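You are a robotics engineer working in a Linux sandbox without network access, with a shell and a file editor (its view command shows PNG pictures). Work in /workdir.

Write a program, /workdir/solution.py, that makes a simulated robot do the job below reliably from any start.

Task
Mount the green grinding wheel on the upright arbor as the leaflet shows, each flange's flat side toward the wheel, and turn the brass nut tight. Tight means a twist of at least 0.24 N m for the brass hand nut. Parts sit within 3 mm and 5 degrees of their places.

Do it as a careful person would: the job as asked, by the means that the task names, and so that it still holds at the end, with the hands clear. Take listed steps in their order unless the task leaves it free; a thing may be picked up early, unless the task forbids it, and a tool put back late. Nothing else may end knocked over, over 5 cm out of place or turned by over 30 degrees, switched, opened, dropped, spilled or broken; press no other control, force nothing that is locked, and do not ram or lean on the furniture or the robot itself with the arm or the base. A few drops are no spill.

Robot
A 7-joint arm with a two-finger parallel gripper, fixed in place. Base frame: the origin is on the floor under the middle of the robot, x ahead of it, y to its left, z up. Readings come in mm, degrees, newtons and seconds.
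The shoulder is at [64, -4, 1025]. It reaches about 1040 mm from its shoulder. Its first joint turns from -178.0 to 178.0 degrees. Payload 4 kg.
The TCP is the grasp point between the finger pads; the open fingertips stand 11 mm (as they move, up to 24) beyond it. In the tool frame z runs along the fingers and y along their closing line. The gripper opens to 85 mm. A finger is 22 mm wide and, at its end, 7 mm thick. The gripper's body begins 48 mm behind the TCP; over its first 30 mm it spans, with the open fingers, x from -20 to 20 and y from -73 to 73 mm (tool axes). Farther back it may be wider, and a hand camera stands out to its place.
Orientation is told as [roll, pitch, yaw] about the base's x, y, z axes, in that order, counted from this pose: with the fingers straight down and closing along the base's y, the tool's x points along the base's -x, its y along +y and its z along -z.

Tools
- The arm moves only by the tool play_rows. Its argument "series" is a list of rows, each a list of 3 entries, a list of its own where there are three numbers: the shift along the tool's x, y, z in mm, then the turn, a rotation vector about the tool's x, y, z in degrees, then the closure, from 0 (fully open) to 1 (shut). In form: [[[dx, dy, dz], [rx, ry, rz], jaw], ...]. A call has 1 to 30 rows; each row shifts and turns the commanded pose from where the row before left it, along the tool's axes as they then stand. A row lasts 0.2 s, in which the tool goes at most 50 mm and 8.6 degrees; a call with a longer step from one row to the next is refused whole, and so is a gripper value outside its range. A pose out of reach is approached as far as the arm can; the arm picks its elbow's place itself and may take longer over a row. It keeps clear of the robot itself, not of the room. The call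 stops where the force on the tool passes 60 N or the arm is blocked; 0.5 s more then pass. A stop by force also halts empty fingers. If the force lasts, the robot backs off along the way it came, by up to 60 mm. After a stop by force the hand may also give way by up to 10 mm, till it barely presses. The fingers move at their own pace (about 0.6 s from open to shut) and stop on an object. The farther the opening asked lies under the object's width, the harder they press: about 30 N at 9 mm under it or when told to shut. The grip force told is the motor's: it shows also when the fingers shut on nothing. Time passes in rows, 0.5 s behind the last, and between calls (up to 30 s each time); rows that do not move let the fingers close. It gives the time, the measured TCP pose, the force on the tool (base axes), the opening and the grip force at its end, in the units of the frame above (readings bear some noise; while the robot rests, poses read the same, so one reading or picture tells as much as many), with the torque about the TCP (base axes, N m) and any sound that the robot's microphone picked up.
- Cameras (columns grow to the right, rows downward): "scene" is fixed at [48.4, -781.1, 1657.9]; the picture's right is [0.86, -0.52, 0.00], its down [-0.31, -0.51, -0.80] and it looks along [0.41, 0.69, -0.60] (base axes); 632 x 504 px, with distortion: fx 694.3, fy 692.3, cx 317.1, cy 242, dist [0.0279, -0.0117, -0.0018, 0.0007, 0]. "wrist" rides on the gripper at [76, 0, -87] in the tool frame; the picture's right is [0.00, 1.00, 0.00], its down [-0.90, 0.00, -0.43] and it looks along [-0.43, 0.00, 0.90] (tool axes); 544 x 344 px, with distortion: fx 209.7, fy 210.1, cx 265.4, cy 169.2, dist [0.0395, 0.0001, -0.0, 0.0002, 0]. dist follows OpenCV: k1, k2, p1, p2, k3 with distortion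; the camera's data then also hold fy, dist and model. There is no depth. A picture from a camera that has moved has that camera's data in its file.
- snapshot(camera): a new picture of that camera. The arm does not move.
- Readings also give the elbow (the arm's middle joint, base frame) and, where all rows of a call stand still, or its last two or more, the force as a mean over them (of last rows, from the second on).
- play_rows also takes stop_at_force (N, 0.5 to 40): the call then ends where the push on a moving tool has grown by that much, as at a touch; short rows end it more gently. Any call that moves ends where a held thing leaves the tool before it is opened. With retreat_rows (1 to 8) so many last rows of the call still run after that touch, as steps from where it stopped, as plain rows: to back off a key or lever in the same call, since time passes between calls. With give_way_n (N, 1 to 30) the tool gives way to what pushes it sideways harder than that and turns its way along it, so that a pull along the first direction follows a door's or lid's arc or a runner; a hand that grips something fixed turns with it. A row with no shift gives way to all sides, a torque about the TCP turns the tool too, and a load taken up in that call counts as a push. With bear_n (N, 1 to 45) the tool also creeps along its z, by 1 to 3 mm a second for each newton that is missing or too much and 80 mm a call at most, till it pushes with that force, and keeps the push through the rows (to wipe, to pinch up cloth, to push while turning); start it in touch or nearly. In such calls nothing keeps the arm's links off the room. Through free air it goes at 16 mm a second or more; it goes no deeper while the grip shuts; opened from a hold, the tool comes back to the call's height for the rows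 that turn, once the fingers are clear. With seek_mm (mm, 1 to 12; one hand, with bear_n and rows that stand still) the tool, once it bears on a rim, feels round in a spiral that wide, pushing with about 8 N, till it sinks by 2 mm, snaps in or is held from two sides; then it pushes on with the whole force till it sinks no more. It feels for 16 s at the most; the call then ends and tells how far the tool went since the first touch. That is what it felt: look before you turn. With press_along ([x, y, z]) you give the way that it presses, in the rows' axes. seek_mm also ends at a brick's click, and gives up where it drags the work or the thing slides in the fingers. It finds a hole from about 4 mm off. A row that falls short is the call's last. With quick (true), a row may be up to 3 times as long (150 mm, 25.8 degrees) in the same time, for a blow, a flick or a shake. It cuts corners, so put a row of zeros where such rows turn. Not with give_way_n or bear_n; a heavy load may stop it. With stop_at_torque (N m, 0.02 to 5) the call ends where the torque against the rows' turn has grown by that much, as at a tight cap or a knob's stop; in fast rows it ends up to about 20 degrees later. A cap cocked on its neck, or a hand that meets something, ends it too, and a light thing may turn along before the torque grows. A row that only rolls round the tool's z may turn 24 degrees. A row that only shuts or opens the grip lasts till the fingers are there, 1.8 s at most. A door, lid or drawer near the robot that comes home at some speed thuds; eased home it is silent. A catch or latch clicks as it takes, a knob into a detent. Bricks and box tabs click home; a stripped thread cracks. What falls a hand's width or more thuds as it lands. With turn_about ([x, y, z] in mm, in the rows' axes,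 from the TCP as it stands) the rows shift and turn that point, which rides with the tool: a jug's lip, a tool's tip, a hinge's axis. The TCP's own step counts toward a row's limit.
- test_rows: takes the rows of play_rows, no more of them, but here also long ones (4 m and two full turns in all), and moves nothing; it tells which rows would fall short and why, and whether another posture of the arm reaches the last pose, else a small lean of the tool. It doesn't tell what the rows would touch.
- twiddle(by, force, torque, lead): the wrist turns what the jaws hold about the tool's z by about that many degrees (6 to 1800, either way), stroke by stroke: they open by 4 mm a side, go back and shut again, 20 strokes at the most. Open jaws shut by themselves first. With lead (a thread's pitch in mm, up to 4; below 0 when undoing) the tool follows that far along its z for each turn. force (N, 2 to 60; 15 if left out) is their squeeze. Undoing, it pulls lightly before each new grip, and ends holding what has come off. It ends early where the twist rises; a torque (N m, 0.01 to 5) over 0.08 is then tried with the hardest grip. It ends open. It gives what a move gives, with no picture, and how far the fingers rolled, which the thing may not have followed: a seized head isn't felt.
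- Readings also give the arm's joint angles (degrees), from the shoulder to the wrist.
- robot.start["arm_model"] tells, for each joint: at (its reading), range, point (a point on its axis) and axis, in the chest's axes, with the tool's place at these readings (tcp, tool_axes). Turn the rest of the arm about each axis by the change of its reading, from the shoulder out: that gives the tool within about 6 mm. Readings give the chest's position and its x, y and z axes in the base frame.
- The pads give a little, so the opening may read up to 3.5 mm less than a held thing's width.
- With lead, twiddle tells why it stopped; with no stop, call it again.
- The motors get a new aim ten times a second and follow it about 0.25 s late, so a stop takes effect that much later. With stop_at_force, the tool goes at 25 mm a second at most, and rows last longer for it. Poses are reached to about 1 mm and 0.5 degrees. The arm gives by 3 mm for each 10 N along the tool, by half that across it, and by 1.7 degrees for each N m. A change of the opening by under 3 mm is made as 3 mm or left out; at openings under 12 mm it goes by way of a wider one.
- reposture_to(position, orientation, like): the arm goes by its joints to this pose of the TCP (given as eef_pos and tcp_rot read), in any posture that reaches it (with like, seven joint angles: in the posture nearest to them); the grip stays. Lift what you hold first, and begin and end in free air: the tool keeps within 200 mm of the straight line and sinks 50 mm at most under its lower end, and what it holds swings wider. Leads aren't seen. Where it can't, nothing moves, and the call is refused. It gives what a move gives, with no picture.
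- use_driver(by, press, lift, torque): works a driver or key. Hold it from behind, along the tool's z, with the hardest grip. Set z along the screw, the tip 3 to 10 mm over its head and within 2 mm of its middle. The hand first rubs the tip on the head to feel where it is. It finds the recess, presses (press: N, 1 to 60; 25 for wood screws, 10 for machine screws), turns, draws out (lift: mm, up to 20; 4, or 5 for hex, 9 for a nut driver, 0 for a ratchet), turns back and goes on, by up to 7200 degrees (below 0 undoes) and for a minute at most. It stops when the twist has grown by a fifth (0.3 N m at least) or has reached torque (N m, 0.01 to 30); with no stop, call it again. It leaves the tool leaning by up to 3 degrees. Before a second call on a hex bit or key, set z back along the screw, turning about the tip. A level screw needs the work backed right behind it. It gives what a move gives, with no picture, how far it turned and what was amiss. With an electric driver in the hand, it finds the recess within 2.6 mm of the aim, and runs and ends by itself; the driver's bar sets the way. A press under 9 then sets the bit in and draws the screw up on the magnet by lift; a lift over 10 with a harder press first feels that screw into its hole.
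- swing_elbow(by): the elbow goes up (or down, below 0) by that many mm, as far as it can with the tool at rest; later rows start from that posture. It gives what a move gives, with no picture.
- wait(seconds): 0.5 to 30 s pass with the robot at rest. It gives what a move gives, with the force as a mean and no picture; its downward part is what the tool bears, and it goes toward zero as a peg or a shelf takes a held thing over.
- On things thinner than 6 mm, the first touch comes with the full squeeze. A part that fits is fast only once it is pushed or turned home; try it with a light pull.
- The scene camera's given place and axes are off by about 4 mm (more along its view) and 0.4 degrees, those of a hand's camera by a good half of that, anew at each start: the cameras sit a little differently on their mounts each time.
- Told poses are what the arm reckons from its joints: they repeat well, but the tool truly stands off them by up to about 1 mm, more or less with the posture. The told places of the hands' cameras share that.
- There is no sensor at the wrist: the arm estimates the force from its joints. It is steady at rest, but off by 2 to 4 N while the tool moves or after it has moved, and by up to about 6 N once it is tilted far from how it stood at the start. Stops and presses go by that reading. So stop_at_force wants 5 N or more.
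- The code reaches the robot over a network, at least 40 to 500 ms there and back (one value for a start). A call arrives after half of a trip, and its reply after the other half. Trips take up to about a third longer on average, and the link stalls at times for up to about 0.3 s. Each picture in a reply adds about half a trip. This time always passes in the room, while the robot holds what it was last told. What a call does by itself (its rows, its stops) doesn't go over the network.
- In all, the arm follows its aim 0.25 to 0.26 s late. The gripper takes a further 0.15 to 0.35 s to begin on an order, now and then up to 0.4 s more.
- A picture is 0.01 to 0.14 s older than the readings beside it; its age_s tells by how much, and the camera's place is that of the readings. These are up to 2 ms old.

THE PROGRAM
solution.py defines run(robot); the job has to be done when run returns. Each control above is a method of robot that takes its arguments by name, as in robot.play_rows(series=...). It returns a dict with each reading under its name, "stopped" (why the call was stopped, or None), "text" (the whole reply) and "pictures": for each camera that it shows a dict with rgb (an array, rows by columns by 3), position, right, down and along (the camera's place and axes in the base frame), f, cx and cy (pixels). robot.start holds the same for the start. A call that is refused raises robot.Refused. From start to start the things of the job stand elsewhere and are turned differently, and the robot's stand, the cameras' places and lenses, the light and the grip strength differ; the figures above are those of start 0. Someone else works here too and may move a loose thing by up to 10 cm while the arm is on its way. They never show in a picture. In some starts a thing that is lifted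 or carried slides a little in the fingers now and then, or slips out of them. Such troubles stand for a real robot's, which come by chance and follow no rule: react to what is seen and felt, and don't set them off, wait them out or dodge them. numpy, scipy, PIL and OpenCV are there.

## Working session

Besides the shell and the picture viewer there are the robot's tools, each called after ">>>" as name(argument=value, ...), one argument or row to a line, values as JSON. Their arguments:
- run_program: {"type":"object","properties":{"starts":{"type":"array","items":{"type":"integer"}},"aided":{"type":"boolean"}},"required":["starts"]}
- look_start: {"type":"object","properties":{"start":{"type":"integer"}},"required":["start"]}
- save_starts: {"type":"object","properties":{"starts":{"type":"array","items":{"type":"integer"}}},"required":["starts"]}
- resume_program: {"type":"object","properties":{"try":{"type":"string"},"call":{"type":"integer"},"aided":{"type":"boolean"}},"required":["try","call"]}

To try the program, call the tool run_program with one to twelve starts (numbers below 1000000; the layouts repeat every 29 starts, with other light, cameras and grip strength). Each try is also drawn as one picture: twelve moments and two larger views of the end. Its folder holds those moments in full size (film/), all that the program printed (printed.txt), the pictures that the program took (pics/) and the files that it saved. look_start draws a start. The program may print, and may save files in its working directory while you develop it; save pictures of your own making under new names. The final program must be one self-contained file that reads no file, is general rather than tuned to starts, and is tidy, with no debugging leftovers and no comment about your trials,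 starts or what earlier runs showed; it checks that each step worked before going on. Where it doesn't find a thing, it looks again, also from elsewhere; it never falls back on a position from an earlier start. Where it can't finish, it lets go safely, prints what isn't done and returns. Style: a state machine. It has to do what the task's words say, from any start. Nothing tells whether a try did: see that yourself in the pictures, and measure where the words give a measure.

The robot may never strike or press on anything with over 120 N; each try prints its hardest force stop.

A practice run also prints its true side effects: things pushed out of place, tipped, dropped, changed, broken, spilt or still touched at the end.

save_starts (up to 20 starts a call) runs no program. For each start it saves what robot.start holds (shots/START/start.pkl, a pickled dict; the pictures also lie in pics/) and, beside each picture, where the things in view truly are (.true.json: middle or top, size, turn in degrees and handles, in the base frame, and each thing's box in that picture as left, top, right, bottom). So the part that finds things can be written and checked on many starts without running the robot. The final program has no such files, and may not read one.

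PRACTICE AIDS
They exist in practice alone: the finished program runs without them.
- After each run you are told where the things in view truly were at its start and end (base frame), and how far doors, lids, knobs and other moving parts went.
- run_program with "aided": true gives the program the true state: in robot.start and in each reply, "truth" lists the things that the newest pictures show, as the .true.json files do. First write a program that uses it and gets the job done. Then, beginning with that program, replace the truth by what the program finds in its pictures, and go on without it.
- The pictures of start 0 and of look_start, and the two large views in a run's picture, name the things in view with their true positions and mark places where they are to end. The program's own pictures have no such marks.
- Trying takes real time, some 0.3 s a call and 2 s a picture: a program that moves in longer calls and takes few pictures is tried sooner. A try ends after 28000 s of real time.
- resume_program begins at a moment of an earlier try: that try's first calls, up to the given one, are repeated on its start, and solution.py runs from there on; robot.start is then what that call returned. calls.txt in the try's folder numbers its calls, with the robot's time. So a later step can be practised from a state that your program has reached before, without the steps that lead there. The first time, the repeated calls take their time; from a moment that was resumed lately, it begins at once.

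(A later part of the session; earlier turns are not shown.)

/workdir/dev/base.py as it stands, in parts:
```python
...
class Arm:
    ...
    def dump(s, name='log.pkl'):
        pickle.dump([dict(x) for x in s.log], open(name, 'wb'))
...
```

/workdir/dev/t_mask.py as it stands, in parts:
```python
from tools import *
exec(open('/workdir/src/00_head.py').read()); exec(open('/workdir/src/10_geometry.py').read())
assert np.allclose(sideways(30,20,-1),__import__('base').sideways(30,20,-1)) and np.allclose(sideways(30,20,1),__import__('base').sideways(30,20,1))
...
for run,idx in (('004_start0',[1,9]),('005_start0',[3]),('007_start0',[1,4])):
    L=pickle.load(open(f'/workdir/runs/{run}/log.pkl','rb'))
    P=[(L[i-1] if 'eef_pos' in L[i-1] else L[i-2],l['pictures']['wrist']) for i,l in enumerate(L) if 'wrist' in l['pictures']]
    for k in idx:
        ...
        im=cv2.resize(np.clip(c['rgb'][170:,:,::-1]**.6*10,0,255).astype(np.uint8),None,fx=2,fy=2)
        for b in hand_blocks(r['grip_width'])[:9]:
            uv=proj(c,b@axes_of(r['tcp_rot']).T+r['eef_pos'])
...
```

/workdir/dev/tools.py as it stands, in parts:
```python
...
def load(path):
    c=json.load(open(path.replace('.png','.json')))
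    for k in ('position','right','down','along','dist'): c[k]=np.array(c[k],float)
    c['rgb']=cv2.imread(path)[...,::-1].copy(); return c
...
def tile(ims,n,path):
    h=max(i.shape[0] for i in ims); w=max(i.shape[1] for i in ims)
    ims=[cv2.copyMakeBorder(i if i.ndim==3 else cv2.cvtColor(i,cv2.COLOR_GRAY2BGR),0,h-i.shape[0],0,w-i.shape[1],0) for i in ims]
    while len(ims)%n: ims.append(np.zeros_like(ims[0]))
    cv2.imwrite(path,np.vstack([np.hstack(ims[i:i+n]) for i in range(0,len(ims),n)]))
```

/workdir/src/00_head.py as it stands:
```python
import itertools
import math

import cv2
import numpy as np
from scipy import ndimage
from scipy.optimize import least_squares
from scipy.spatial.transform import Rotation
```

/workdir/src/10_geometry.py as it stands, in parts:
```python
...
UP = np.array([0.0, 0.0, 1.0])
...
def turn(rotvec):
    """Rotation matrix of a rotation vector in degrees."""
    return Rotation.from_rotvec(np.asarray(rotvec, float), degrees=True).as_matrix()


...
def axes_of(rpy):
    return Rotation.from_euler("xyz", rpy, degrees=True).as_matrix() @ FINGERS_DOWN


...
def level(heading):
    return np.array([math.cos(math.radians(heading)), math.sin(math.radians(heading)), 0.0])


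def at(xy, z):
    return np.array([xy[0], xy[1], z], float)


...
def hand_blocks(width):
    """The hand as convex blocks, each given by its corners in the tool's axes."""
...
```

View /workdir/pics/m.png

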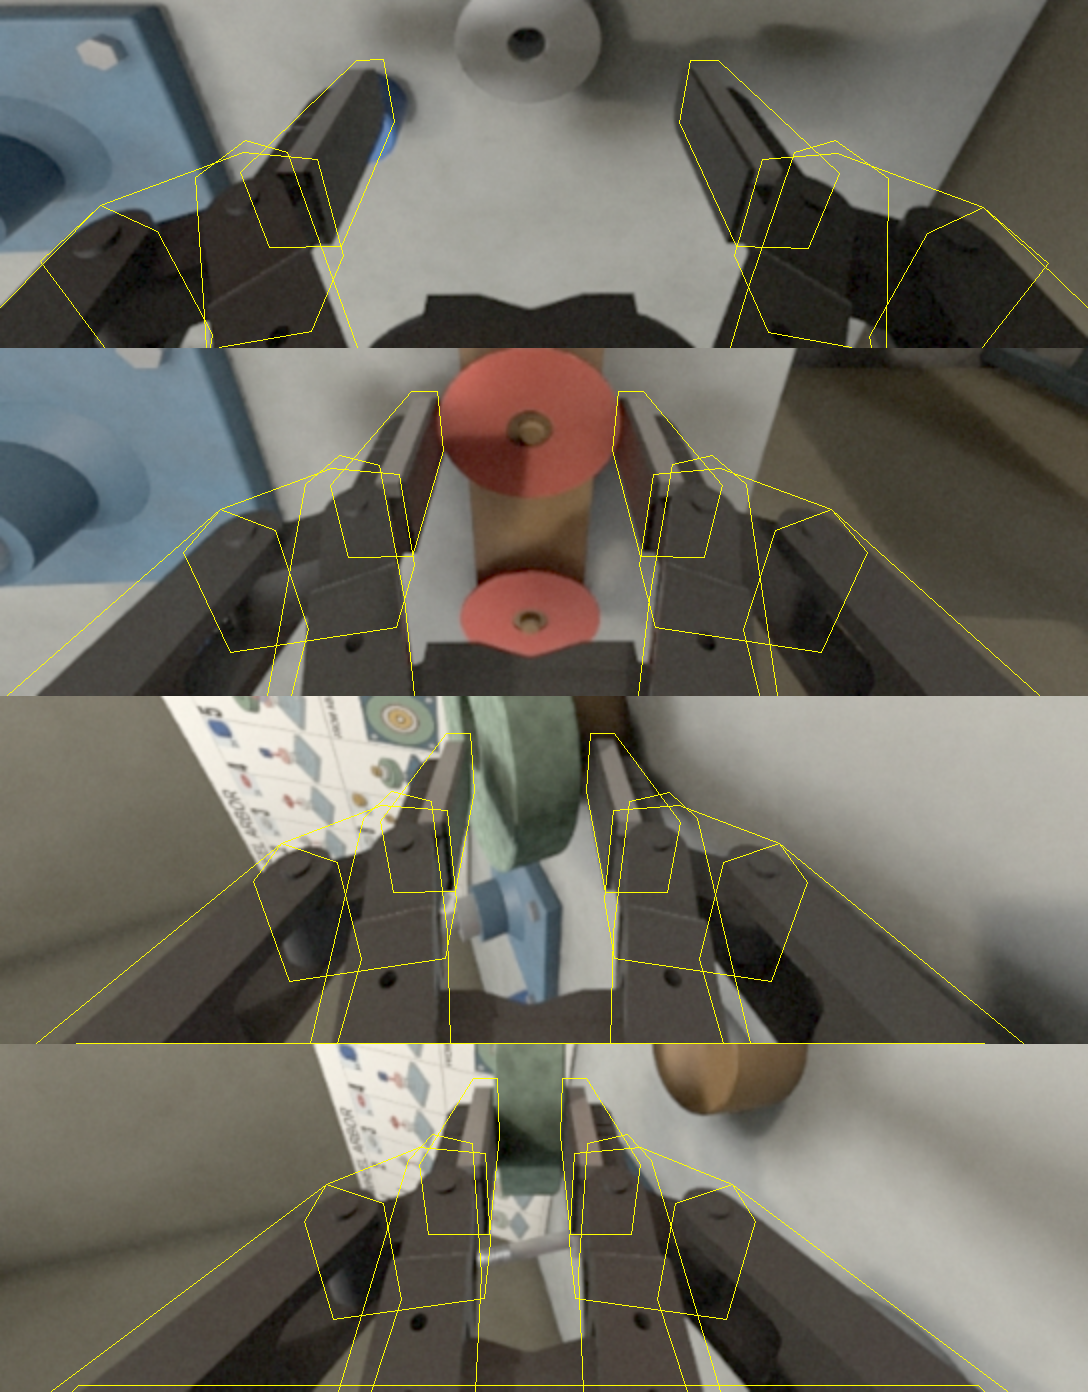

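```bash
cd /workdir; cat > src/20_view.py <<'EOF'
# ---------------------------------------------------------------- pictures


def tint_of(rgb):
    """Log ratios red/green and blue/green, which shadows hardly change."""
    log = np.log(rgb + 4.0)
    return np.stack([log[..., 0] - log[..., 1], log[..., 2] - log[..., 1]], -1)


class View:
    """A picture with its camera; it maps points of the base frame to pixels."""

    def __init__(self, picture, mount=None, hand=None):
        self.rgb = cv2.GaussianBlur(picture["rgb"].astype(np.float32), (0, 0), 0.6)
        self.told_place = np.array(picture["position"], float)
        self.told_axes = np.array([picture[k] for k in ("right", "down", "along")], float).T
        self.focal = np.array([picture["f"], picture.get("fy", picture["f"])])
        self.middle = np.array([picture["cx"], picture["cy"]])
        self.dist = picture.get("dist", np.zeros(5))
        self.remount(np.zeros(6) if mount is None else mount)
        self.clear = np.zeros(self.rgb.shape[:2], np.uint8)
        self.clear[3:-3, 3:-3] = 1
        if hand is not None:
            self.blank_hand(*hand)

    def remount(self, mount):
        """Apply the camera's mounting error: a shift and a turn in its own axes."""
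        self.place = self.told_place + self.told_axes @ mount[:3]
        self.axes = self.told_axes @ turn(mount[3:])

    def blank_hand(self, place, axes, width):
        palm = np.array(list(itertools.product((-30, 30), (-30, 30), (-64,))), float)
        for block in hand_blocks(width)[:8] + [palm]:
            corners = np.round(self.pixels(block @ axes.T + place)).astype(np.int32)
            cv2.fillConvexPoly(self.clear, cv2.convexHull(corners), 0)
        self.clear = cv2.erode(self.clear, np.ones((3, 3), np.uint8))

    def pixels(self, points):
        local = (points - self.place) @ self.axes
        depth = np.maximum(local[..., 2], 1e-3)
        x, y = local[..., 0] / depth, local[..., 1] / depth
        k1, k2, p1, p2, k3 = self.dist
        r2 = np.minimum(x * x + y * y, 3.0)
        bulge = 1 + r2 * (k1 + r2 * (k2 + r2 * k3))
        u = x * bulge + 2 * p1 * x * y + p2 * (r2 + 2 * x * x)
        v = y * bulge + p1 * (r2 + 2 * y * y) + 2 * p2 * x * y
        return np.clip(np.stack([u, v], -1) * self.focal + self.middle, -9000, 9000)

    def colours(self, pixels):
        grid = np.atleast_3d(pixels.T).T if pixels.ndim == 2 else pixels
        grid = grid.astype(np.float32)
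        rgb = cv2.remap(self.rgb, grid[..., 0], grid[..., 1], cv2.INTER_CUBIC)
        return np.maximum(rgb, 0).reshape(pixels.shape[:-1] + (3,))

    def shows(self, pixels):
        rows, columns = self.clear.shape
        index = np.clip(np.round(pixels).astype(int), 0, [columns - 1, rows - 1])
        return self.clear[index[..., 1], index[..., 0]] > 0

    def behind(self, points, posts):
        """Which points lie behind any of these upright cylinders (middle, radius, foot, top)."""
        hidden = np.zeros(len(points), bool)
        ray = self.place - points
        flat = np.maximum((ray[:, :2] ** 2).sum(1), 1e-9)
        rise = np.where(np.abs(ray[:, 2]) < 1e-6, 1e-6, ray[:, 2])
        for middle, radius, foot, top in posts:
            ends = np.sort([(foot - points[:, 2]) / rise, (top - points[:, 2]) / rise], 0)
            first, last = np.maximum(ends[0], 0), np.minimum(ends[1], 1)
            to_middle = np.asarray(middle)[:2] - points[:, :2]
            nearest = np.clip((to_middle * ray[:, :2]).sum(1) / flat, first, last)
            miss = np.linalg.norm(to_middle - nearest[:, None] * ray[:, :2], axis=1)
            hidden |= (first < last) & (miss < radius)
        return hidden

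    def edges(self, points, tangents, reach):
        """The colour edge next to each point of an outline: its pixel, normal and strength."""
        here = self.pixels(points)
        along = self.pixels(points + 0.1 * tangents) - here
        along /= np.linalg.norm(along, axis=1, keepdims=True) + 1e-9
        normal = along[:, ::-1] * [1, -1]
        steps = np.arange(-reach - 1, reach + 1.01, 0.25)
        line = here[:, None] + steps[None, :, None] * normal[:, None]
        profile = sum(self.colours(line + k * along[:, None]) for k in (-0.8, 0, 0.8)) / 3
        slope = np.linalg.norm(profile[:, 6:] - profile[:, :-6], axis=2)
        peak = (slope[:, 1:-1] >= slope[:, :-2]) & (slope[:, 1:-1] > slope[:, 2:])
        merit = slope[:, 1:-1] * peak / (1 + (steps[4:-4] / reach) ** 2)
        best, row = merit.argmax(1), np.arange(len(points))
        a, b, c = (slope[row, best + k] for k in range(3))
        offset = steps[4:-4][best] + 0.125 * np.clip((c - a) / np.maximum(2 * b - a - c, 1e-6), -1, 1)
        found = here + offset[:, None] * normal
        contrast = b / (np.linalg.norm(profile.mean(1), axis=1) + 40)
        return found, normal, contrast * (merit.max(1) > 0) * self.shows(found)


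def ring(middle, radius, axis=UP, count=72):
    """Points and tangents of a circle."""
    u = np.cross([0.0, 1.0, 0.02], axis)
    u /= np.linalg.norm(u)
    v = np.cross(axis, u)
    angle = np.linspace(0, 2 * np.pi, count, endpoint=False)[:, None]
    return (middle + radius * (np.cos(angle) * u + np.sin(angle) * v),
            np.cos(angle) * v - np.sin(angle) * u)


def flanks(view, middle, radius, low, high, axis=UP, count=14):
    """Points and tangents of the two lines that bound a cylinder's side in a view."""
    to_camera = view.place - middle
    to_camera = to_camera - (to_camera @ axis) * axis
    distance = np.linalg.norm(to_camera)
    front = to_camera / distance
    cos = min(radius / distance, 0.99)
    across = np.cross(axis, front) * math.sqrt(1 - cos * cos)
    rise = np.linspace(low, high, count)[:, None] * axis
    points = np.vstack([middle + radius * (cos * front + s * across) + rise for s in (-1, 1)])
    return points, np.tile(axis, (2 * count, 1))


def joined(*curves):
    return tuple(np.concatenate(items) for items in zip(*curves))


def fit_outline(views, outline, guess, spread, reaches=(4, 2, 1.5)):
    """Adjust a model's parameters until its outline lies on the edges in the views.

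    outline(parameters, view) gives points, tangents and which of them are in sight;
    spread is how far each parameter may be expected to lie from the guess.
    Returns the parameters and the share of the outline that an edge bears out.
    """
    guess, spread = np.array(guess, float), np.array(spread, float)
    value, share = guess, 0.0
    for reach in reaches:
        matches, count = [], 0
        for view in views:
            points, tangents, in_sight = outline(value, view)
            found, normal, contrast = view.edges(points, tangents, reach)
            in_sight = in_sight & view.shows(view.pixels(points))
            count += in_sight.sum()
            use = in_sight & (contrast > 0.035)
            matches.append((view, use, found[use], normal[use]))
        if sum(match[1].sum() for match in matches) < 16:
            return value, 0.0

        def misses(trial):
            return np.concatenate([
                ((lambda points: view.pixels(points[use]))(outline(trial, view)[0]) - found)
                .__mul__(normal).sum(1) for view, use, found, normal in matches])

        scale = reach / 5
        def residuals(trial):
            miss = misses(trial) / scale
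            return np.concatenate([np.sign(miss) * np.sqrt(np.log1p(miss * miss)),
                                   (trial - guess) / spread])

        value = least_squares(residuals, value, x_scale=spread, max_nfev=15, xtol=1e-6, ftol=1e-5).x
        share = (np.abs(misses(value)) < 0.7).sum() / count
    return value, share
EOF
cat > dev/lib.py <<'EOF'
from tools import load, tile, glob, pickle, json, os, sys
import time
for _f in sorted(glob.glob('/workdir/src/[0-9]*.py')): exec(compile(open(_f).read(),_f,'exec'))
np.set_printoptions(precision=2,suppress=True,linewidth=220)
def shots(run):
    L=pickle.load(open(f'/workdir/runs/{run}/log.pkl','rb'))
    return [l for l in L if 'tag' in l]
def mkview(l,mount=None):
    r=l['pose']; return View(l['pictures']['wrist'],mount,(np.array(r['eef_pos']),axes_of(r['tcp_rot']),r['grip_width']))
def overlay(view,P,T,ok,k=4,half=75,reach=1.5,centre=None):
    uv=view.pixels(P); c=np.median(uv,0) if centre is None else centre; o=np.round(c-half).astype(int)
    im=cv2.warpAffine(np.clip(view.rgb[...,::-1],0,255)**.7*5.4,np.array([[k,0,-o[0]*k],[0,k,-o[1]*k]],float),(2*half*k,2*half*k),flags=cv2.INTER_CUBIC).clip(0,255).astype(np.uint8)
    f,n,s=view.edges(P,T,reach); ok=ok&view.shows(uv)
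    for q,ff,ss in zip(uv[ok],f[ok],s[ok]):
        good=ss>.035 and np.linalg.norm(ff-q)<.7
        cv2.circle(im,tuple(np.round((q-o)*k).astype(int).tolist()),1,(0,255,0) if good else (0,0,255),-1)
    return im
EOF
cat > dev/t_cal.py <<'EOF'
from lib import *
def arbor(p,view):
    view.remount(p[:6]); x,y,z,yaw=p[6:10]; half,rs,rc,zc,rk,zk,rt,zt=p[10:18]
    c=np.array([x,y,z]); cur=[]
    for k in range(4):
        n,t=level(yaw+90*k),level(yaw+90*k+90)
        s=np.linspace(-50,50,34)[:,None]
        cur.append((c+UP*10+half*n+s*t,np.tile(t,(34,1))))
    cur+=[flanks(view,c,rs,58,90),ring(c+UP*zc,rc,count=36),ring(c+UP*zk,rk,count=36),ring(c+UP*zt,rt,count=16)]
    P,T=joined(*cur)
    hid=np.zeros(len(P),bool)
    hid[:136]=view.behind(P[:136],[(c,20,z,z+40),(c,15,z,z+52),(c,9,z,z+120)])
    hid[164:200]=view.behind(P[164:200],[(c,8,z,z+120)])
    hid[200:236]=view.behind(P[200:236],[(c,14,z+40,z+51),(c,8,z,z+120)])
    return P,T,~hid
arb=pickle.load(open('arb.pkl','rb'))
for s in (0,3,5,6,8,27):
    S=[l for l in shots(f'008_start{s}') if l['tag'].startswith('cal')]
    V=[mkview(l) for l in S]
    A=[float(v) for v in [l for l in open(f'/workdir/runs/008_start{s}/printed.txt') if l.startswith('[')][0].strip('[]\n').split()]
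    g=[0]*6+[A[0]+(4),A[1],740,0,55,6,12.5,50,17,38,5,117]
    t=time.time()
    p,sh=fit_outline(V,arbor,g,[3,3,3,.4,.4,.4,10,10,5,3]+[.01]*8,(7,4,2))
    p,sh=fit_outline(V,arbor,p,[3,3,3,.4,.4,.4,10,10,5,3]+[2]*8,(3,2,1.5,1.5))
    print(s,p,round(sh,2),round(time.time()-t,1))
    d=[]
    for v in V:
        q,_=fit_outline([v],lambda q,v:arbor(np.r_[p[:6],q,p[9:]],v),p[6:9],[3,3,3],(2,1.5)); d.append(q-p[6:9])
    print(np.array(d).T)
    if s==3: tile([overlay(v,*arbor(p,v),half=70) for v in V[:6]],3,'/workdir/pics/m.png')
EOF
cd dev; python3 t_cal.py
```

```text
0 [ -0.22  -1.22  -3.08  -0.16   0.43   0.09 734.43  27.97 739.08  -0.04  56.46   5.91  13.24  50.93  18.28  38.73   4.97 118.63] 0.87 11.7
[[-0.09  0.42  0.18 -0.29 -0.21  0.51 -0.03 -0.26 -0.26  0.35 -0.16]
 [-0.04  0.1   0.1  -0.02 -0.1   1.71  0.05  0.39 -0.21 -0.96  0.  ]
 [-0.3   0.24 -0.28  0.18 -0.02 -0.8  -0.04  0.4  -0.37  0.    0.27]]
3 [ -0.02  -0.81  -3.01  -0.22   0.16  -0.31 634.66 180.69 740.66   0.04  55.29   5.86  13.04  49.15  18.06  37.31   4.97 116.08] 0.91 10.7
[[ 0.2  -1.12 -0.04 -0.24  0.12 -0.06 -0.02  0.05 -0.2   0.23 -0.42]
 [ 0.07 -0.04 -0.27 -0.63 -0.    0.54 -0.04  0.37 -0.08 -0.52  0.76]
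 [ 0.06 -0.96  0.31  0.93  0.47 -0.46 -0.15  0.51  0.34 -0.65  1.45]]
5 [ -0.76  -0.44   3.67  -0.16   0.01   0.06 686.64  80.12 740.11  -0.03  55.42   5.82  13.05  49.89  18.    38.04   4.97 116.5 ] 0.88 13.6
[[ 0.28  1.13  0.11 -0.23 -0.13  0.18  0.07 -0.19  0.14  0.31 -0.1 ]
 [ 0.1   0.08 -0.04 -0.14  0.06  1.43 -0.08 -0.05 -0.04 -1.65  0.34]
 [ 0.4   1.52 -0.34  0.34  0.08 -0.48 -0.35  0.31 -0.79 -0.78  0.4 ]]
6 [ -1.45  -1.81  -0.36  -0.18   0.31   0.   583.37 128.67 741.54  -0.04  55.51   5.86  13.27  48.82  18.01  36.67   4.78 116.2 ] 0.87 14.4
[[ 0.71 -0.45  0.01 -0.06 -0.06 -0.16  0.03 -0.12  0.1   0.22 -0.21]
 [ 0.14  0.15 -0.13 -0.22  0.21  0.24  0.16  0.08 -0.08 -0.42  0.69]
 [ 1.12 -0.48  0.09  0.71  1.55 -0.48  0.21  0.21 -0.44 -0.46  1.61]]
8 [ -0.8    1.74   2.6   -0.06   0.42  -0.08 686.14  78.59 740.32   0.05  55.56   5.81  13.11  49.97  18.03  37.83   4.95 116.88] 0.91 12.6
[[ 0.08 -0.14  0.1  -0.2  -0.09  0.05  0.02 -0.25  0.38  0.06 -0.12]
 [-0.03  0.24  0.07 -0.4   0.04  1.04 -0.1   0.14 -0.06 -1.45  0.42]
 [ 0.04 -0.31 -0.22  0.49 -0.02 -0.63 -0.28  0.38 -0.12 -0.63  1.03]]
27 [ -1.89   0.15  -5.76  -0.37  -0.19   0.1  633.01 179.45 741.26  -0.17  55.71   5.72  13.3   49.35  18.17  37.48   4.93 116.64] 0.86 11.8
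[[ 0.49 -0.88 -0.06 -0.35  0.1  -0.28  0.03  0.06 -0.2   0.19 -0.24]
 [ 0.15 -0.04 -0.18 -0.47  0.09  0.79  0.07 -0.   -0.03 -0.68  0.32]
 [ 0.78 -1.18 -0.3   0.73  1.55 -0.92 -0.04  0.21 -0.59 -0.55  1.21]]
```

View /workdir/pics/m.png

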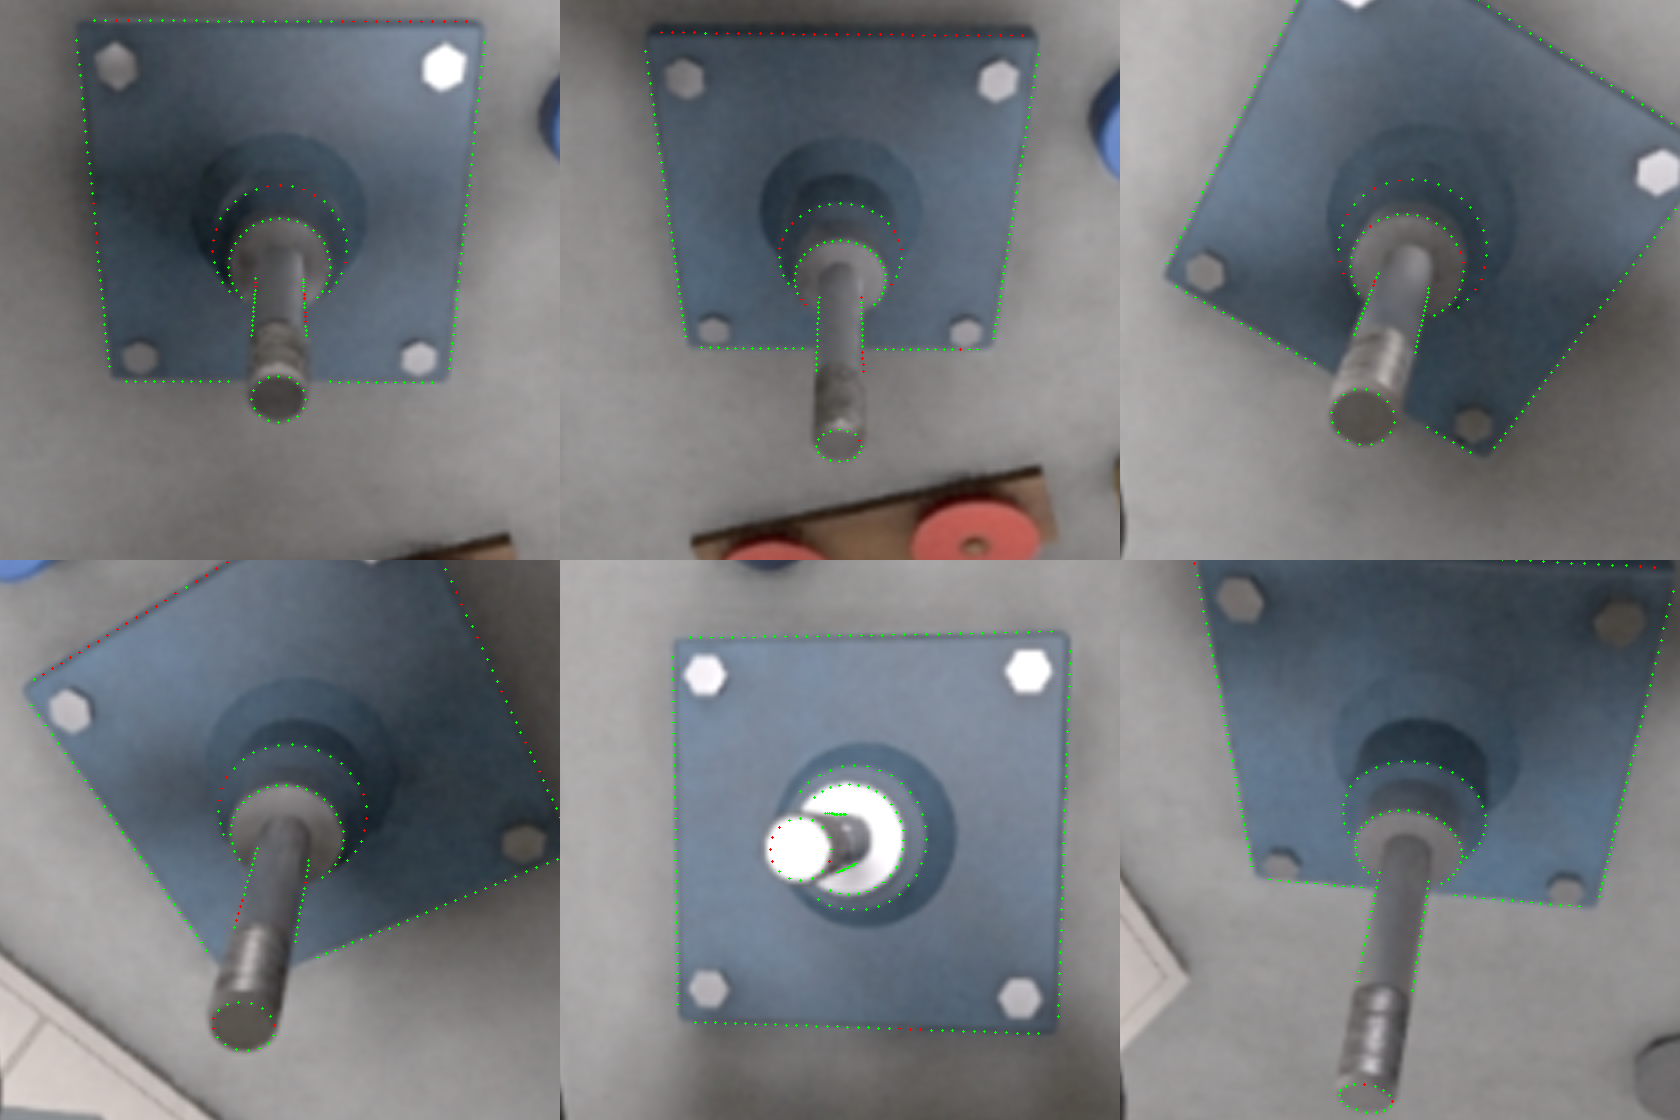

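```bash
cd /workdir; python3 - <<'EOF'
s=open('src/10_geometry.py').read()
s=s.replace('return Rotation.from_rotvec(np.asarray(rotvec, float), degrees=True).as_matrix()','return cv2.Rodrigues(np.radians(np.asarray(rotvec, float)))[0]')
open('src/10_geometry.py','w').write(s)
s=open('src/20_view.py').read()
s=s[:s.index('def ring(')]
s=s.replace('''    def shows(self, pixels):''','''    def plan(self, middle, half, step=1.0):
        """The level plane round middle as seen from above: points, colours and what is in sight."""
        x, y = np.mgrid[-half[0]:half[0]:step, -half[1]:half[1]:step]
        points = middle + np.stack([x, y, 0 * x], -1)
        pixels = self.pixels(points)
        return points, self.colours(pixels), self.shows(pixels)

    def shows(self, pixels):''')
s=s.replace('''        grid = np.atleast_3d(pixels.T).T if pixels.ndim == 2 else pixels
        grid = grid.astype(np.float32)
''','''        grid = pixels.reshape(len(pixels), -1, 2).astype(np.float32)
''')
s+='''def frame_about(axis):
    """Two unit vectors square to a roughly upright axis."""
    u = np.array([axis[2], 0.0, -axis[0]]) / math.hypot(axis[0], axis[2])
    v = np.array([axis[1] * u[2], axis[2] * u[0] - axis[0] * u[2], -axis[1] * u[0]])
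    return u, v


def ring(middle, radius, axis=UP, count=72):
    """Points and tangents of a circle."""
    u, v = frame_about(axis)
    angle = np.arange(count)[:, None] * (2 * np.pi / count)
    cos, sin = np.cos(angle), np.sin(angle)
    return middle + radius * (cos * u + sin * v), cos * v - sin * u


def flanks(view, middle, radius, low, high, axis=UP, count=12):
    """Points and tangents of the two lines that bound a cylinder's side in a view."""
    u, v = frame_about(axis)
    a, b = (view.place - middle) @ u, (view.place - middle) @ v
    opening = math.acos(min(radius / max(math.hypot(a, b), 1e-6), 0.99))
    rise = (low + (high - low) * np.arange(count)[:, None] / (count - 1)) * axis
    lines = [middle + radius * (math.cos(angle) * u + math.sin(angle) * v) + rise
             for angle in (math.atan2(b, a) - opening, math.atan2(b, a) + opening)]
    return np.vstack(lines), np.tile(axis, (2 * count, 1))


def fit_outline(views, outline, guess, spread, reaches=(4, 2, 1.5), posts=()):
    """Adjust a model's parameters until its outline lies on the edges in the views.

    outline(parameters, view) gives curves as (points, tangents, cylinders that may hide them);
    posts may hide any of them; spread is how far each parameter may lie from the guess.
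    Returns the parameters and the share of the outline in sight that an edge bears out.
    """
    guess, spread = np.array(guess, float), np.array(spread, float)
    value, share = guess, 0.0
    for reach in reaches:
        matches, in_sight = [], 0
        for view in views:
            curves = outline(value, view)
            points, tangents = (np.vstack([curve[k] for curve in curves]) for k in (0, 1))
            seen = ~np.concatenate([view.behind(curve[0], curve[2]) for curve in curves])
            seen &= ~view.behind(points, posts) & view.shows(view.pixels(points))
            found, normal, contrast = view.edges(points, tangents, reach)
            use = seen & (contrast > 0.03)
            in_sight += seen.sum()
            matches.append((view, use, found[use], normal[use]))
        if sum(len(match[2]) for match in matches) < 16:
            return value, 0.0

        def misses(trial):
            gaps = []
            for view, use, found, normal in matches:
                points = np.vstack([curve[0] for curve in outline(trial, view)])
                gaps.append(((view.pixels(points[use]) - found) * normal).sum(1))
            return np.concatenate(gaps)

        for _ in range(3):
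            miss = misses(value)
            slopes = np.stack([misses(value + step) - miss for step in np.diag(spread * 1e-3)], 1) * 1e3
            weight = 1 / ((reach / 5) ** 2 + miss ** 2)
            normal_matrix = slopes.T @ (slopes * weight[:, None]) + np.eye(len(value))
            pull = slopes.T @ (weight * miss) + (value - guess) / spread
            value = value - spread * np.linalg.solve(normal_matrix, pull)
        share = np.exp(-(misses(value) / 0.8) ** 2).sum() / in_sight
    return value, share
'''
open('src/20_view.py','w').write(s)
s=open('src/00_head.py').read().replace('from scipy.optimize import least_squares\n','').replace('import math\n','import math\nfrom dataclasses import dataclass\n')
open('src/00_head.py','w').write(s)
s=open('dev/lib.py').read()
s=s.replace('def overlay(view,P,T,ok,k=4,half=75,reach=1.5,centre=None):\n','def overlay(view,curves,k=4,half=75,reach=1.5,centre=None,posts=()):\n    P,T=(np.vstack([c[i] for c in curves]) for i in (0,1)); ok=~np.concatenate([view.behind(c[0],c[2]) for c in curves])&~view.behind(P,posts)\n')
open('dev/lib.py','w').write(s)
EOF
cat > src/05_parts.py <<'EOF'
# ---------------------------------------------------------------- the kit, in mm


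@dataclass(frozen=True)
class Kind:
    name: str
    radius: float
    height: float
    bore: float            # radius of the hole
    rim: tuple             # where the cylindrical side begins and ends, over the underside
    tint: tuple            # see tint_of, against the grey of the bench
    seats: tuple = (0.0,)  # heights over the bench at which it may lie


LOWER_FLANGE = Kind("lower flange", 25.0, 13.0, 6.5, (4.0, 13.0), (0.01, 0.01))
UPPER_FLANGE = Kind("upper flange", 25.0, 13.0, 6.5, (0.0, 9.0), (0.01, 0.01))
BLOTTER = Kind("blotter", 27.0, 0.8, 6.7, (0.0, 0.8), (0.9, -0.12), (18.0,))
BUSH = Kind("bush", 15.5, 19.0, 6.5, (0.0, 19.0), (-0.38, 0.5))
WHEEL = Kind("wheel", 50.0, 20.0, 16.0, (0.0, 20.0), (-0.17, -0.13), (30.0,))
NUT = Kind("nut", 17.3, 17.0, 6.4, (0.0, 17.0), (0.25, -0.75))
KINDS = (LOWER_FLANGE, UPPER_FLANGE, BLOTTER, BUSH, WHEEL, NUT)

BASE_TINT = (-0.24, 0.21)
BASE_HALF, BASE_TOP = 55.0, 10.0
SHOULDER, ARBOR_TIP, SHAFT_RADIUS = 50.0, 116.5, 5.85

EOF
cat > src/30_find.py <<'EOF'
# ---------------------------------------------------------------- finding things


@dataclass
class Part:
    kind: Kind
    foot: np.ndarray       # middle of the underside
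    axis: np.ndarray = None
    quality: float = 0.0

    def post(self, margin=0.0):
        return (self.foot, self.kind.radius + margin, self.foot[2], self.foot[2] + self.kind.height)


def has_tint(tint, wanted):
    """Whether tints, taken against the bench's grey, match the wanted one."""
    wanted = np.array(wanted)
    size = np.linalg.norm(wanted)
    if size < 0.05:
        return np.linalg.norm(tint - wanted, axis=-1) < 0.11
    along = tint @ wanted / size
    across = np.abs(tint @ (wanted[::-1] * [1, -1])) / size
    return (along > 0.45 * size) & (along < 1.9 * size) & (across < 0.3 * along + 0.03)


def bench_grey(rgb, shown):
    """The tint of the bare bench in a plan, which is the camera's colour cast."""
    tint = tint_of(rgb)
    pale = shown & (rgb.min(-1) > 0.6 * np.percentile(rgb.min(-1)[shown], 80))
    return np.median(tint[pale], 0)


def spot_arbor(view, middle, half):
    """Where the arbor's square blue base shows best in a view, or None."""
    points, rgb, shown = view.plan(at(middle, middle[2] + BASE_TOP), half, 2.0)
    if shown.sum() < 2000:
        return None
    blue = (has_tint(tint_of(rgb) - bench_grey(rgb, shown), BASE_TINT) & shown).astype(np.float32)
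    score = 2 * cv2.blur(blue, (55, 55)) - cv2.blur(blue, (71, 71))
    best = np.unravel_index(score.argmax(), score.shape)
    return at(points[best], middle[2]) if score[best] > 0.5 else None


def arbor_outline(view, foot, yaw, bare=True):
    """The base's outline and bolts and, while nothing is mounted, the spindle."""
    column = [(foot, 20, foot[2], foot[2] + 40), (foot, 15, foot[2], foot[2] + SHOULDER + 2)]
    shaft = [(foot, SHAFT_RADIUS + 2, foot[2], foot[2] + ARBOR_TIP + 2)]
    span = np.linspace(-BASE_HALF + 4, BASE_HALF - 4, 30)[:, None]
    curves = []
    for k in range(4):
        out, along = level(yaw + 90 * k), level(yaw + 90 * k + 90)
        faces_camera = (view.place - foot) @ out > BASE_HALF
        edge = foot + BASE_HALF * out + span * along + UP * (0 if faces_camera else BASE_TOP)
        curves.append((edge, np.tile(along, (len(span), 1)), column + shaft))
    if bare:
        curves += [(*flanks(view, foot, SHAFT_RADIUS, 60, 92), []),
                   (*ring(foot + UP * SHOULDER, 13, count=40), shaft),
                   (*ring(foot + UP * 38, 18, count=40), [(foot, 14.5, foot[2] + 40, foot[2] + 51)] + shaft),
                   (*ring(foot + UP * ARBOR_TIP, 5, count=20), [])]
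    return curves


def part_outline(view, kind, foot, axis=UP):
    low, high = kind.rim
    count = int(2.4 * kind.radius) + 20
    curves = [(*ring(foot + axis * kind.height, kind.bore, axis, 36), []),
              (*ring(foot + axis * high, kind.radius, axis, count), [])]
    if high - low > 2:
        body = (foot + axis * low, kind.radius - 0.3, foot[2] + low + 1.5, foot[2] + high)
        curves.append((*ring(foot + axis * low, kind.radius, axis, count), [body]))
    return curves


def roundness(rgb, shown, radii, step):
    """For each radius, how well edges run round every point of a plan at that distance."""
    log = cv2.GaussianBlur(np.log(rgb + 12.0), (0, 0), 1.0)
    gx, gy = (np.gradient(log, step, axis=k) for k in (0, 1))
    power = (gx * gx + gy * gy).sum(-1) + 3 * 0.012 ** 2
    cos2 = (gx * gx - gy * gy).sum(-1) / power * shown
    sin2 = 2 * (gx * gy).sum(-1) / power * shown
    scores = []
    for radius in radii:
        n = int((radius + 4) / step)
        x, y = np.mgrid[-n:n + 1, -n:n + 1] * step
        band = np.exp(-0.5 * ((np.hypot(x, y) - radius) / 1.2) ** 2)
        band /= band.sum()
        angle = 2 * np.arctan2(y, x)
        scores.append(cv2.filter2D(cos2, -1, band * np.cos(angle))
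                      + cv2.filter2D(sin2, -1, band * np.sin(angle)))
    return scores


def spot_parts(view, kind, grey, middle, half, most=3):
    """Likely places of the underside's middle for a part lying level at middle's height."""
    top = (kind.height + kind.rim[1]) / 2
    points, rgb, shown = view.plan(middle + UP * top, np.add(half, kind.radius + 4))
    outer, inner = roundness(rgb, shown, (kind.radius, kind.bore), 1.0)
    n = int(kind.radius)
    distance = np.hypot(*np.mgrid[-n:n + 1, -n:n + 1])
    face = ((distance > kind.bore + 2) & (distance < kind.radius - 2)).astype(float)
    coloured = (has_tint(tint_of(rgb) - grey, kind.tint) & shown & (rgb.max(-1) > 18)).astype(float)
    cover = cv2.filter2D(coloured, -1, face / face.sum())
    inner = ndimage.maximum_filter(inner, 3)
    score = np.sqrt(np.maximum(outer, 0) * np.maximum(inner, 0)) * np.clip(cover * 2 - 0.5, 0, 1)
    peaks = np.argwhere((score == ndimage.maximum_filter(score, 25)) & (score > 0.22))
    peaks = sorted(map(tuple, peaks), key=lambda peak: -score[peak])[:most]
    return [points[peak] - UP * top for peak in peaks]


def fit_part(views, kind, foot, posts=(), rise=0.5):
    """Refine the place of a part that lies level; its height may be off by about rise."""
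    foot, quality = fit_outline(views, lambda foot, view: part_outline(view, kind, foot),
                                foot, (5, 5, rise), (3, 2, 1.5), posts)
    return Part(kind, foot, UP, quality)
EOF
cat > dev/t_cal.py <<'EOF'
from lib import *
def calib(V,A):
    def ol(p,v):
        v.remount(p[:6]); return arbor_outline(v,p[6:9],p[9])
    p,sh=fit_outline(V,ol,[0]*6+[*A,0],[3,3,3,.4,.4,.4,10,10,10,3],(8,5,3,2,1.5,1.5))
    for v in V: v.remount(p[:6])
    return p,sh
C={}
for s in (0,3,5,6,8,27):
    SS=shots(f'008_start{s}')
    A=spot_arbor(mkview(SS[0]),np.array([650,100,740.]),(300,450))
    V=[mkview(l) for l in SS if l['tag'].startswith('cal')]
    t=time.time()
    p,sh=calib(V,A); C[s]=p
    print(s,A,p,round(sh,2),round(time.time()-t,1))
    for sub in ([0,4,5,8,9],[2,3,7,10],[0,5,9,10]): print('   ',sub,calib([V[i] for i in sub],A)[0]-p)
    d=[]
    for v in V:
        v.remount(p[:6])
        q,_=fit_outline([v],lambda q,v:arbor_outline(v,q,p[9]),p[6:9],[3,3,3],(2,1.5)); d.append(q-p[6:9])
    print(np.array(d).T)
pickle.dump(C,open('cal.pkl','wb'))
EOF
cd dev; python3 t_cal.py
```

```text
0 [718.  30. 740.] [ -1.6    2.1   -2.55   0.52   0.5    0.96 720.03  27.94 741.98  -1.11] 0.28 1.2
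    [0, 4, 5, 8, 9] [ 0.37 -1.58  0.4  -0.34 -0.09  0.2   0.14 -0.1  -0.3  -0.14]
    [2, 3, 7, 10] [-3.42 -1.08  2.4  -0.1   0.96 -0.02  0.08  0.29 -1.64  0.34]
    [0, 5, 9, 10] [ 1.06 -0.76  0.39  0.17 -0.21 -0.63  1.04 -0.04 -2.6   0.61]
[[-0.43 -0.25 -0.09 -0.46  0.87  0.13  0.37  0.32 -0.51  0.01  1.77]
 [-0.29  0.01  0.16 -0.59 -0.34  0.35 -1.29  0.27 -0.3  -0.23 -1.67]
 [-1.07  0.58  0.93  1.21 -1.04 -0.66 -2.62  0.15  0.9  -0.49 -4.14]]
3 [634. 180. 740.] [  0.09  -0.23  -1.58  -0.02   0.14  -0.29 634.71 180.7  740.12  -0.01] 0.86 1.2
    [0, 4, 5, 8, 9] [ 0.23 -0.06 -0.1  -0.02 -0.05 -0.08 -0.02 -0.01 -0.03  0.03]
    [2, 3, 7, 10] [ 0.11  0.25 -0.81 -0.04 -0.06  0.34 -0.06  0.03  0.96 -0.37]
    [0, 5, 9, 10] [-1.16  1.37 -1.25  0.15  0.31 -0.34 -0.18  0.16  1.09  0.45]
[[ 0.02  0.03 -0.12  0.01  0.08 -0.03 -0.02  0.25 -0.23  0.23 -0.39]
 [ 0.05 -0.05  0.1  -0.17 -0.07  0.91 -0.02 -0.   -0.06 -0.48  0.55]
 [-0.09  0.14 -0.12  0.21  0.86 -0.77 -0.06 -0.06  0.68 -0.73  1.05]]
5 [682.  80. 740.] [ -0.62   0.06   4.07  -0.01  -0.03   0.1  686.65  80.12 740.39  -0.08] 0.82 1.2
    [0, 4, 5, 8, 9] [-0.43 -0.07  0.06 -0.    0.12 -0.16 -0.04  0.09 -0.02  0.2 ]
    [2, 3, 7, 10] [-0.2   2.45 -5.15  0.    0.06 -0.   -0.99 -0.09  5.52  0.04]
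    [0, 5, 9, 10] [-0.55  1.84 -1.85  0.15  0.15 -0.12 -0.36  0.15  2.1   0.2 ]
[[ 0.08 -0.33  0.07  0.08 -0.38  0.06  0.07  0.23 -0.11  0.11 -0.29]
 [ 0.08 -0.04 -0.14  0.02  0.08  0.96  0.03 -0.33 -0.03 -0.58  0.5 ]
 [-0.   -0.35 -0.01 -0.14  0.99 -0.36  0.03 -0.42  0.1  -0.55  0.92]]
6 [578. 128. 740.] [ -0.55  -0.75   1.95   0.14   0.04   0.32 583.35 128.72 741.14  -0.45] 0.77 1.2
    [0, 4, 5, 8, 9] [ 0.16  0.24  0.11  0.04 -0.05 -0.09  0.03 -0.03 -0.05  0.07]
    [2, 3, 7, 10] [-0.69 -0.32 -0.27 -0.08  0.22 -0.21 -0.06  0.02  0.19  0.29]
    [0, 5, 9, 10] [-1.45  0.93 -0.2   0.11  0.41 -0.47  0.01  0.09  0.51  0.54]
[[ 0.49 -0.14 -0.06  0.1   0.09 -0.16  0.   -0.07 -0.09  0.25 -0.4 ]
 [ 0.09  0.05  0.11  0.15  0.07  0.31  0.03 -0.06 -0.04 -0.58  0.81]
 [ 0.48 -0.09 -0.49 -0.09  2.12 -0.82  0.29  0.04 -0.   -0.54  1.99]]
8 [676.  80. 740.] [  0.87   0.19   3.02  -0.43  -0.21   1.32 676.38  78.94 741.34  -1.55] 0.34 1.2
    [0, 4, 5, 8, 9] [-2.35 -1.78  0.4  -0.4   0.56 -0.21 -0.48 -0.11 -0.01  0.37]
    [2, 3, 7, 10] [-0.83  1.49 -3.14  0.47 -0.05 -0.88  1.09 -0.89 -0.97  0.92]
    [0, 5, 9, 10] [ 2.2  -2.53 -0.4   0.5  -0.95 -1.28  0.7   2.02 -5.05  0.8 ]
[[ 1.26 -0.29 -0.02 -0.39  0.12 -0.05 -0.54  0.23  0.31  0.29 -0.39]
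 [-0.07  0.1  -0.23 -0.72  0.05 -0.28  0.25 -0.04  0.01 -0.52  0.07]
 [ 0.69 -0.18  0.13  0.27  0.92  0.26  0.41 -0.38  0.2  -0.43  1.63]]
27 [624. 176. 740.] [  1.23  -1.09  -7.43  -0.65  -0.17  -1.43 625.88 177.47 743.37   1.61] 0.3 1.2
    [0, 4, 5, 8, 9] [ 1.46 -0.19  0.64  0.3  -0.08  1.35  2.27 -0.43 -1.98 -1.68]
    [2, 3, 7, 10] [ 3.2   1.39  7.21  0.56 -1.03  0.43 -0.55  1.62 -4.04 -1.1 ]
    [0, 5, 9, 10] [ 1.21 -2.99 -0.69 -0.61  0.15  0.91  1.78 -1.07 -1.48 -1.06]
[[ 0.66  0.29 -0.21  0.45 -0.63 -0.23  0.43 -0.8   0.04 -0.05  0.02]
 [-0.09 -0.07 -0.43  0.07  0.63  0.05  0.59  1.34  0.14 -2.68 -0.84]
 [ 1.79  0.47  0.57 -0.15 -0.67  0.02  0.46  2.75 -0.85 -4.47 -4.02]]
```

```bash
cd /workdir/dev; python3 -c "
from lib import *
ims=[]
for s in (0,5,8,27):
    v=mkview(shots(f'008_start{s}')[0]); im=np.clip(v.rgb[...,::-1]*1.2,0,255).astype(np.uint8); im[v.clear==0]//=2; ims.append(cv2.resize(im,None,fx=1.5,fy=1.5))
tile(ims,2,'../pics/m.png')"
```

```text
(no output)
```

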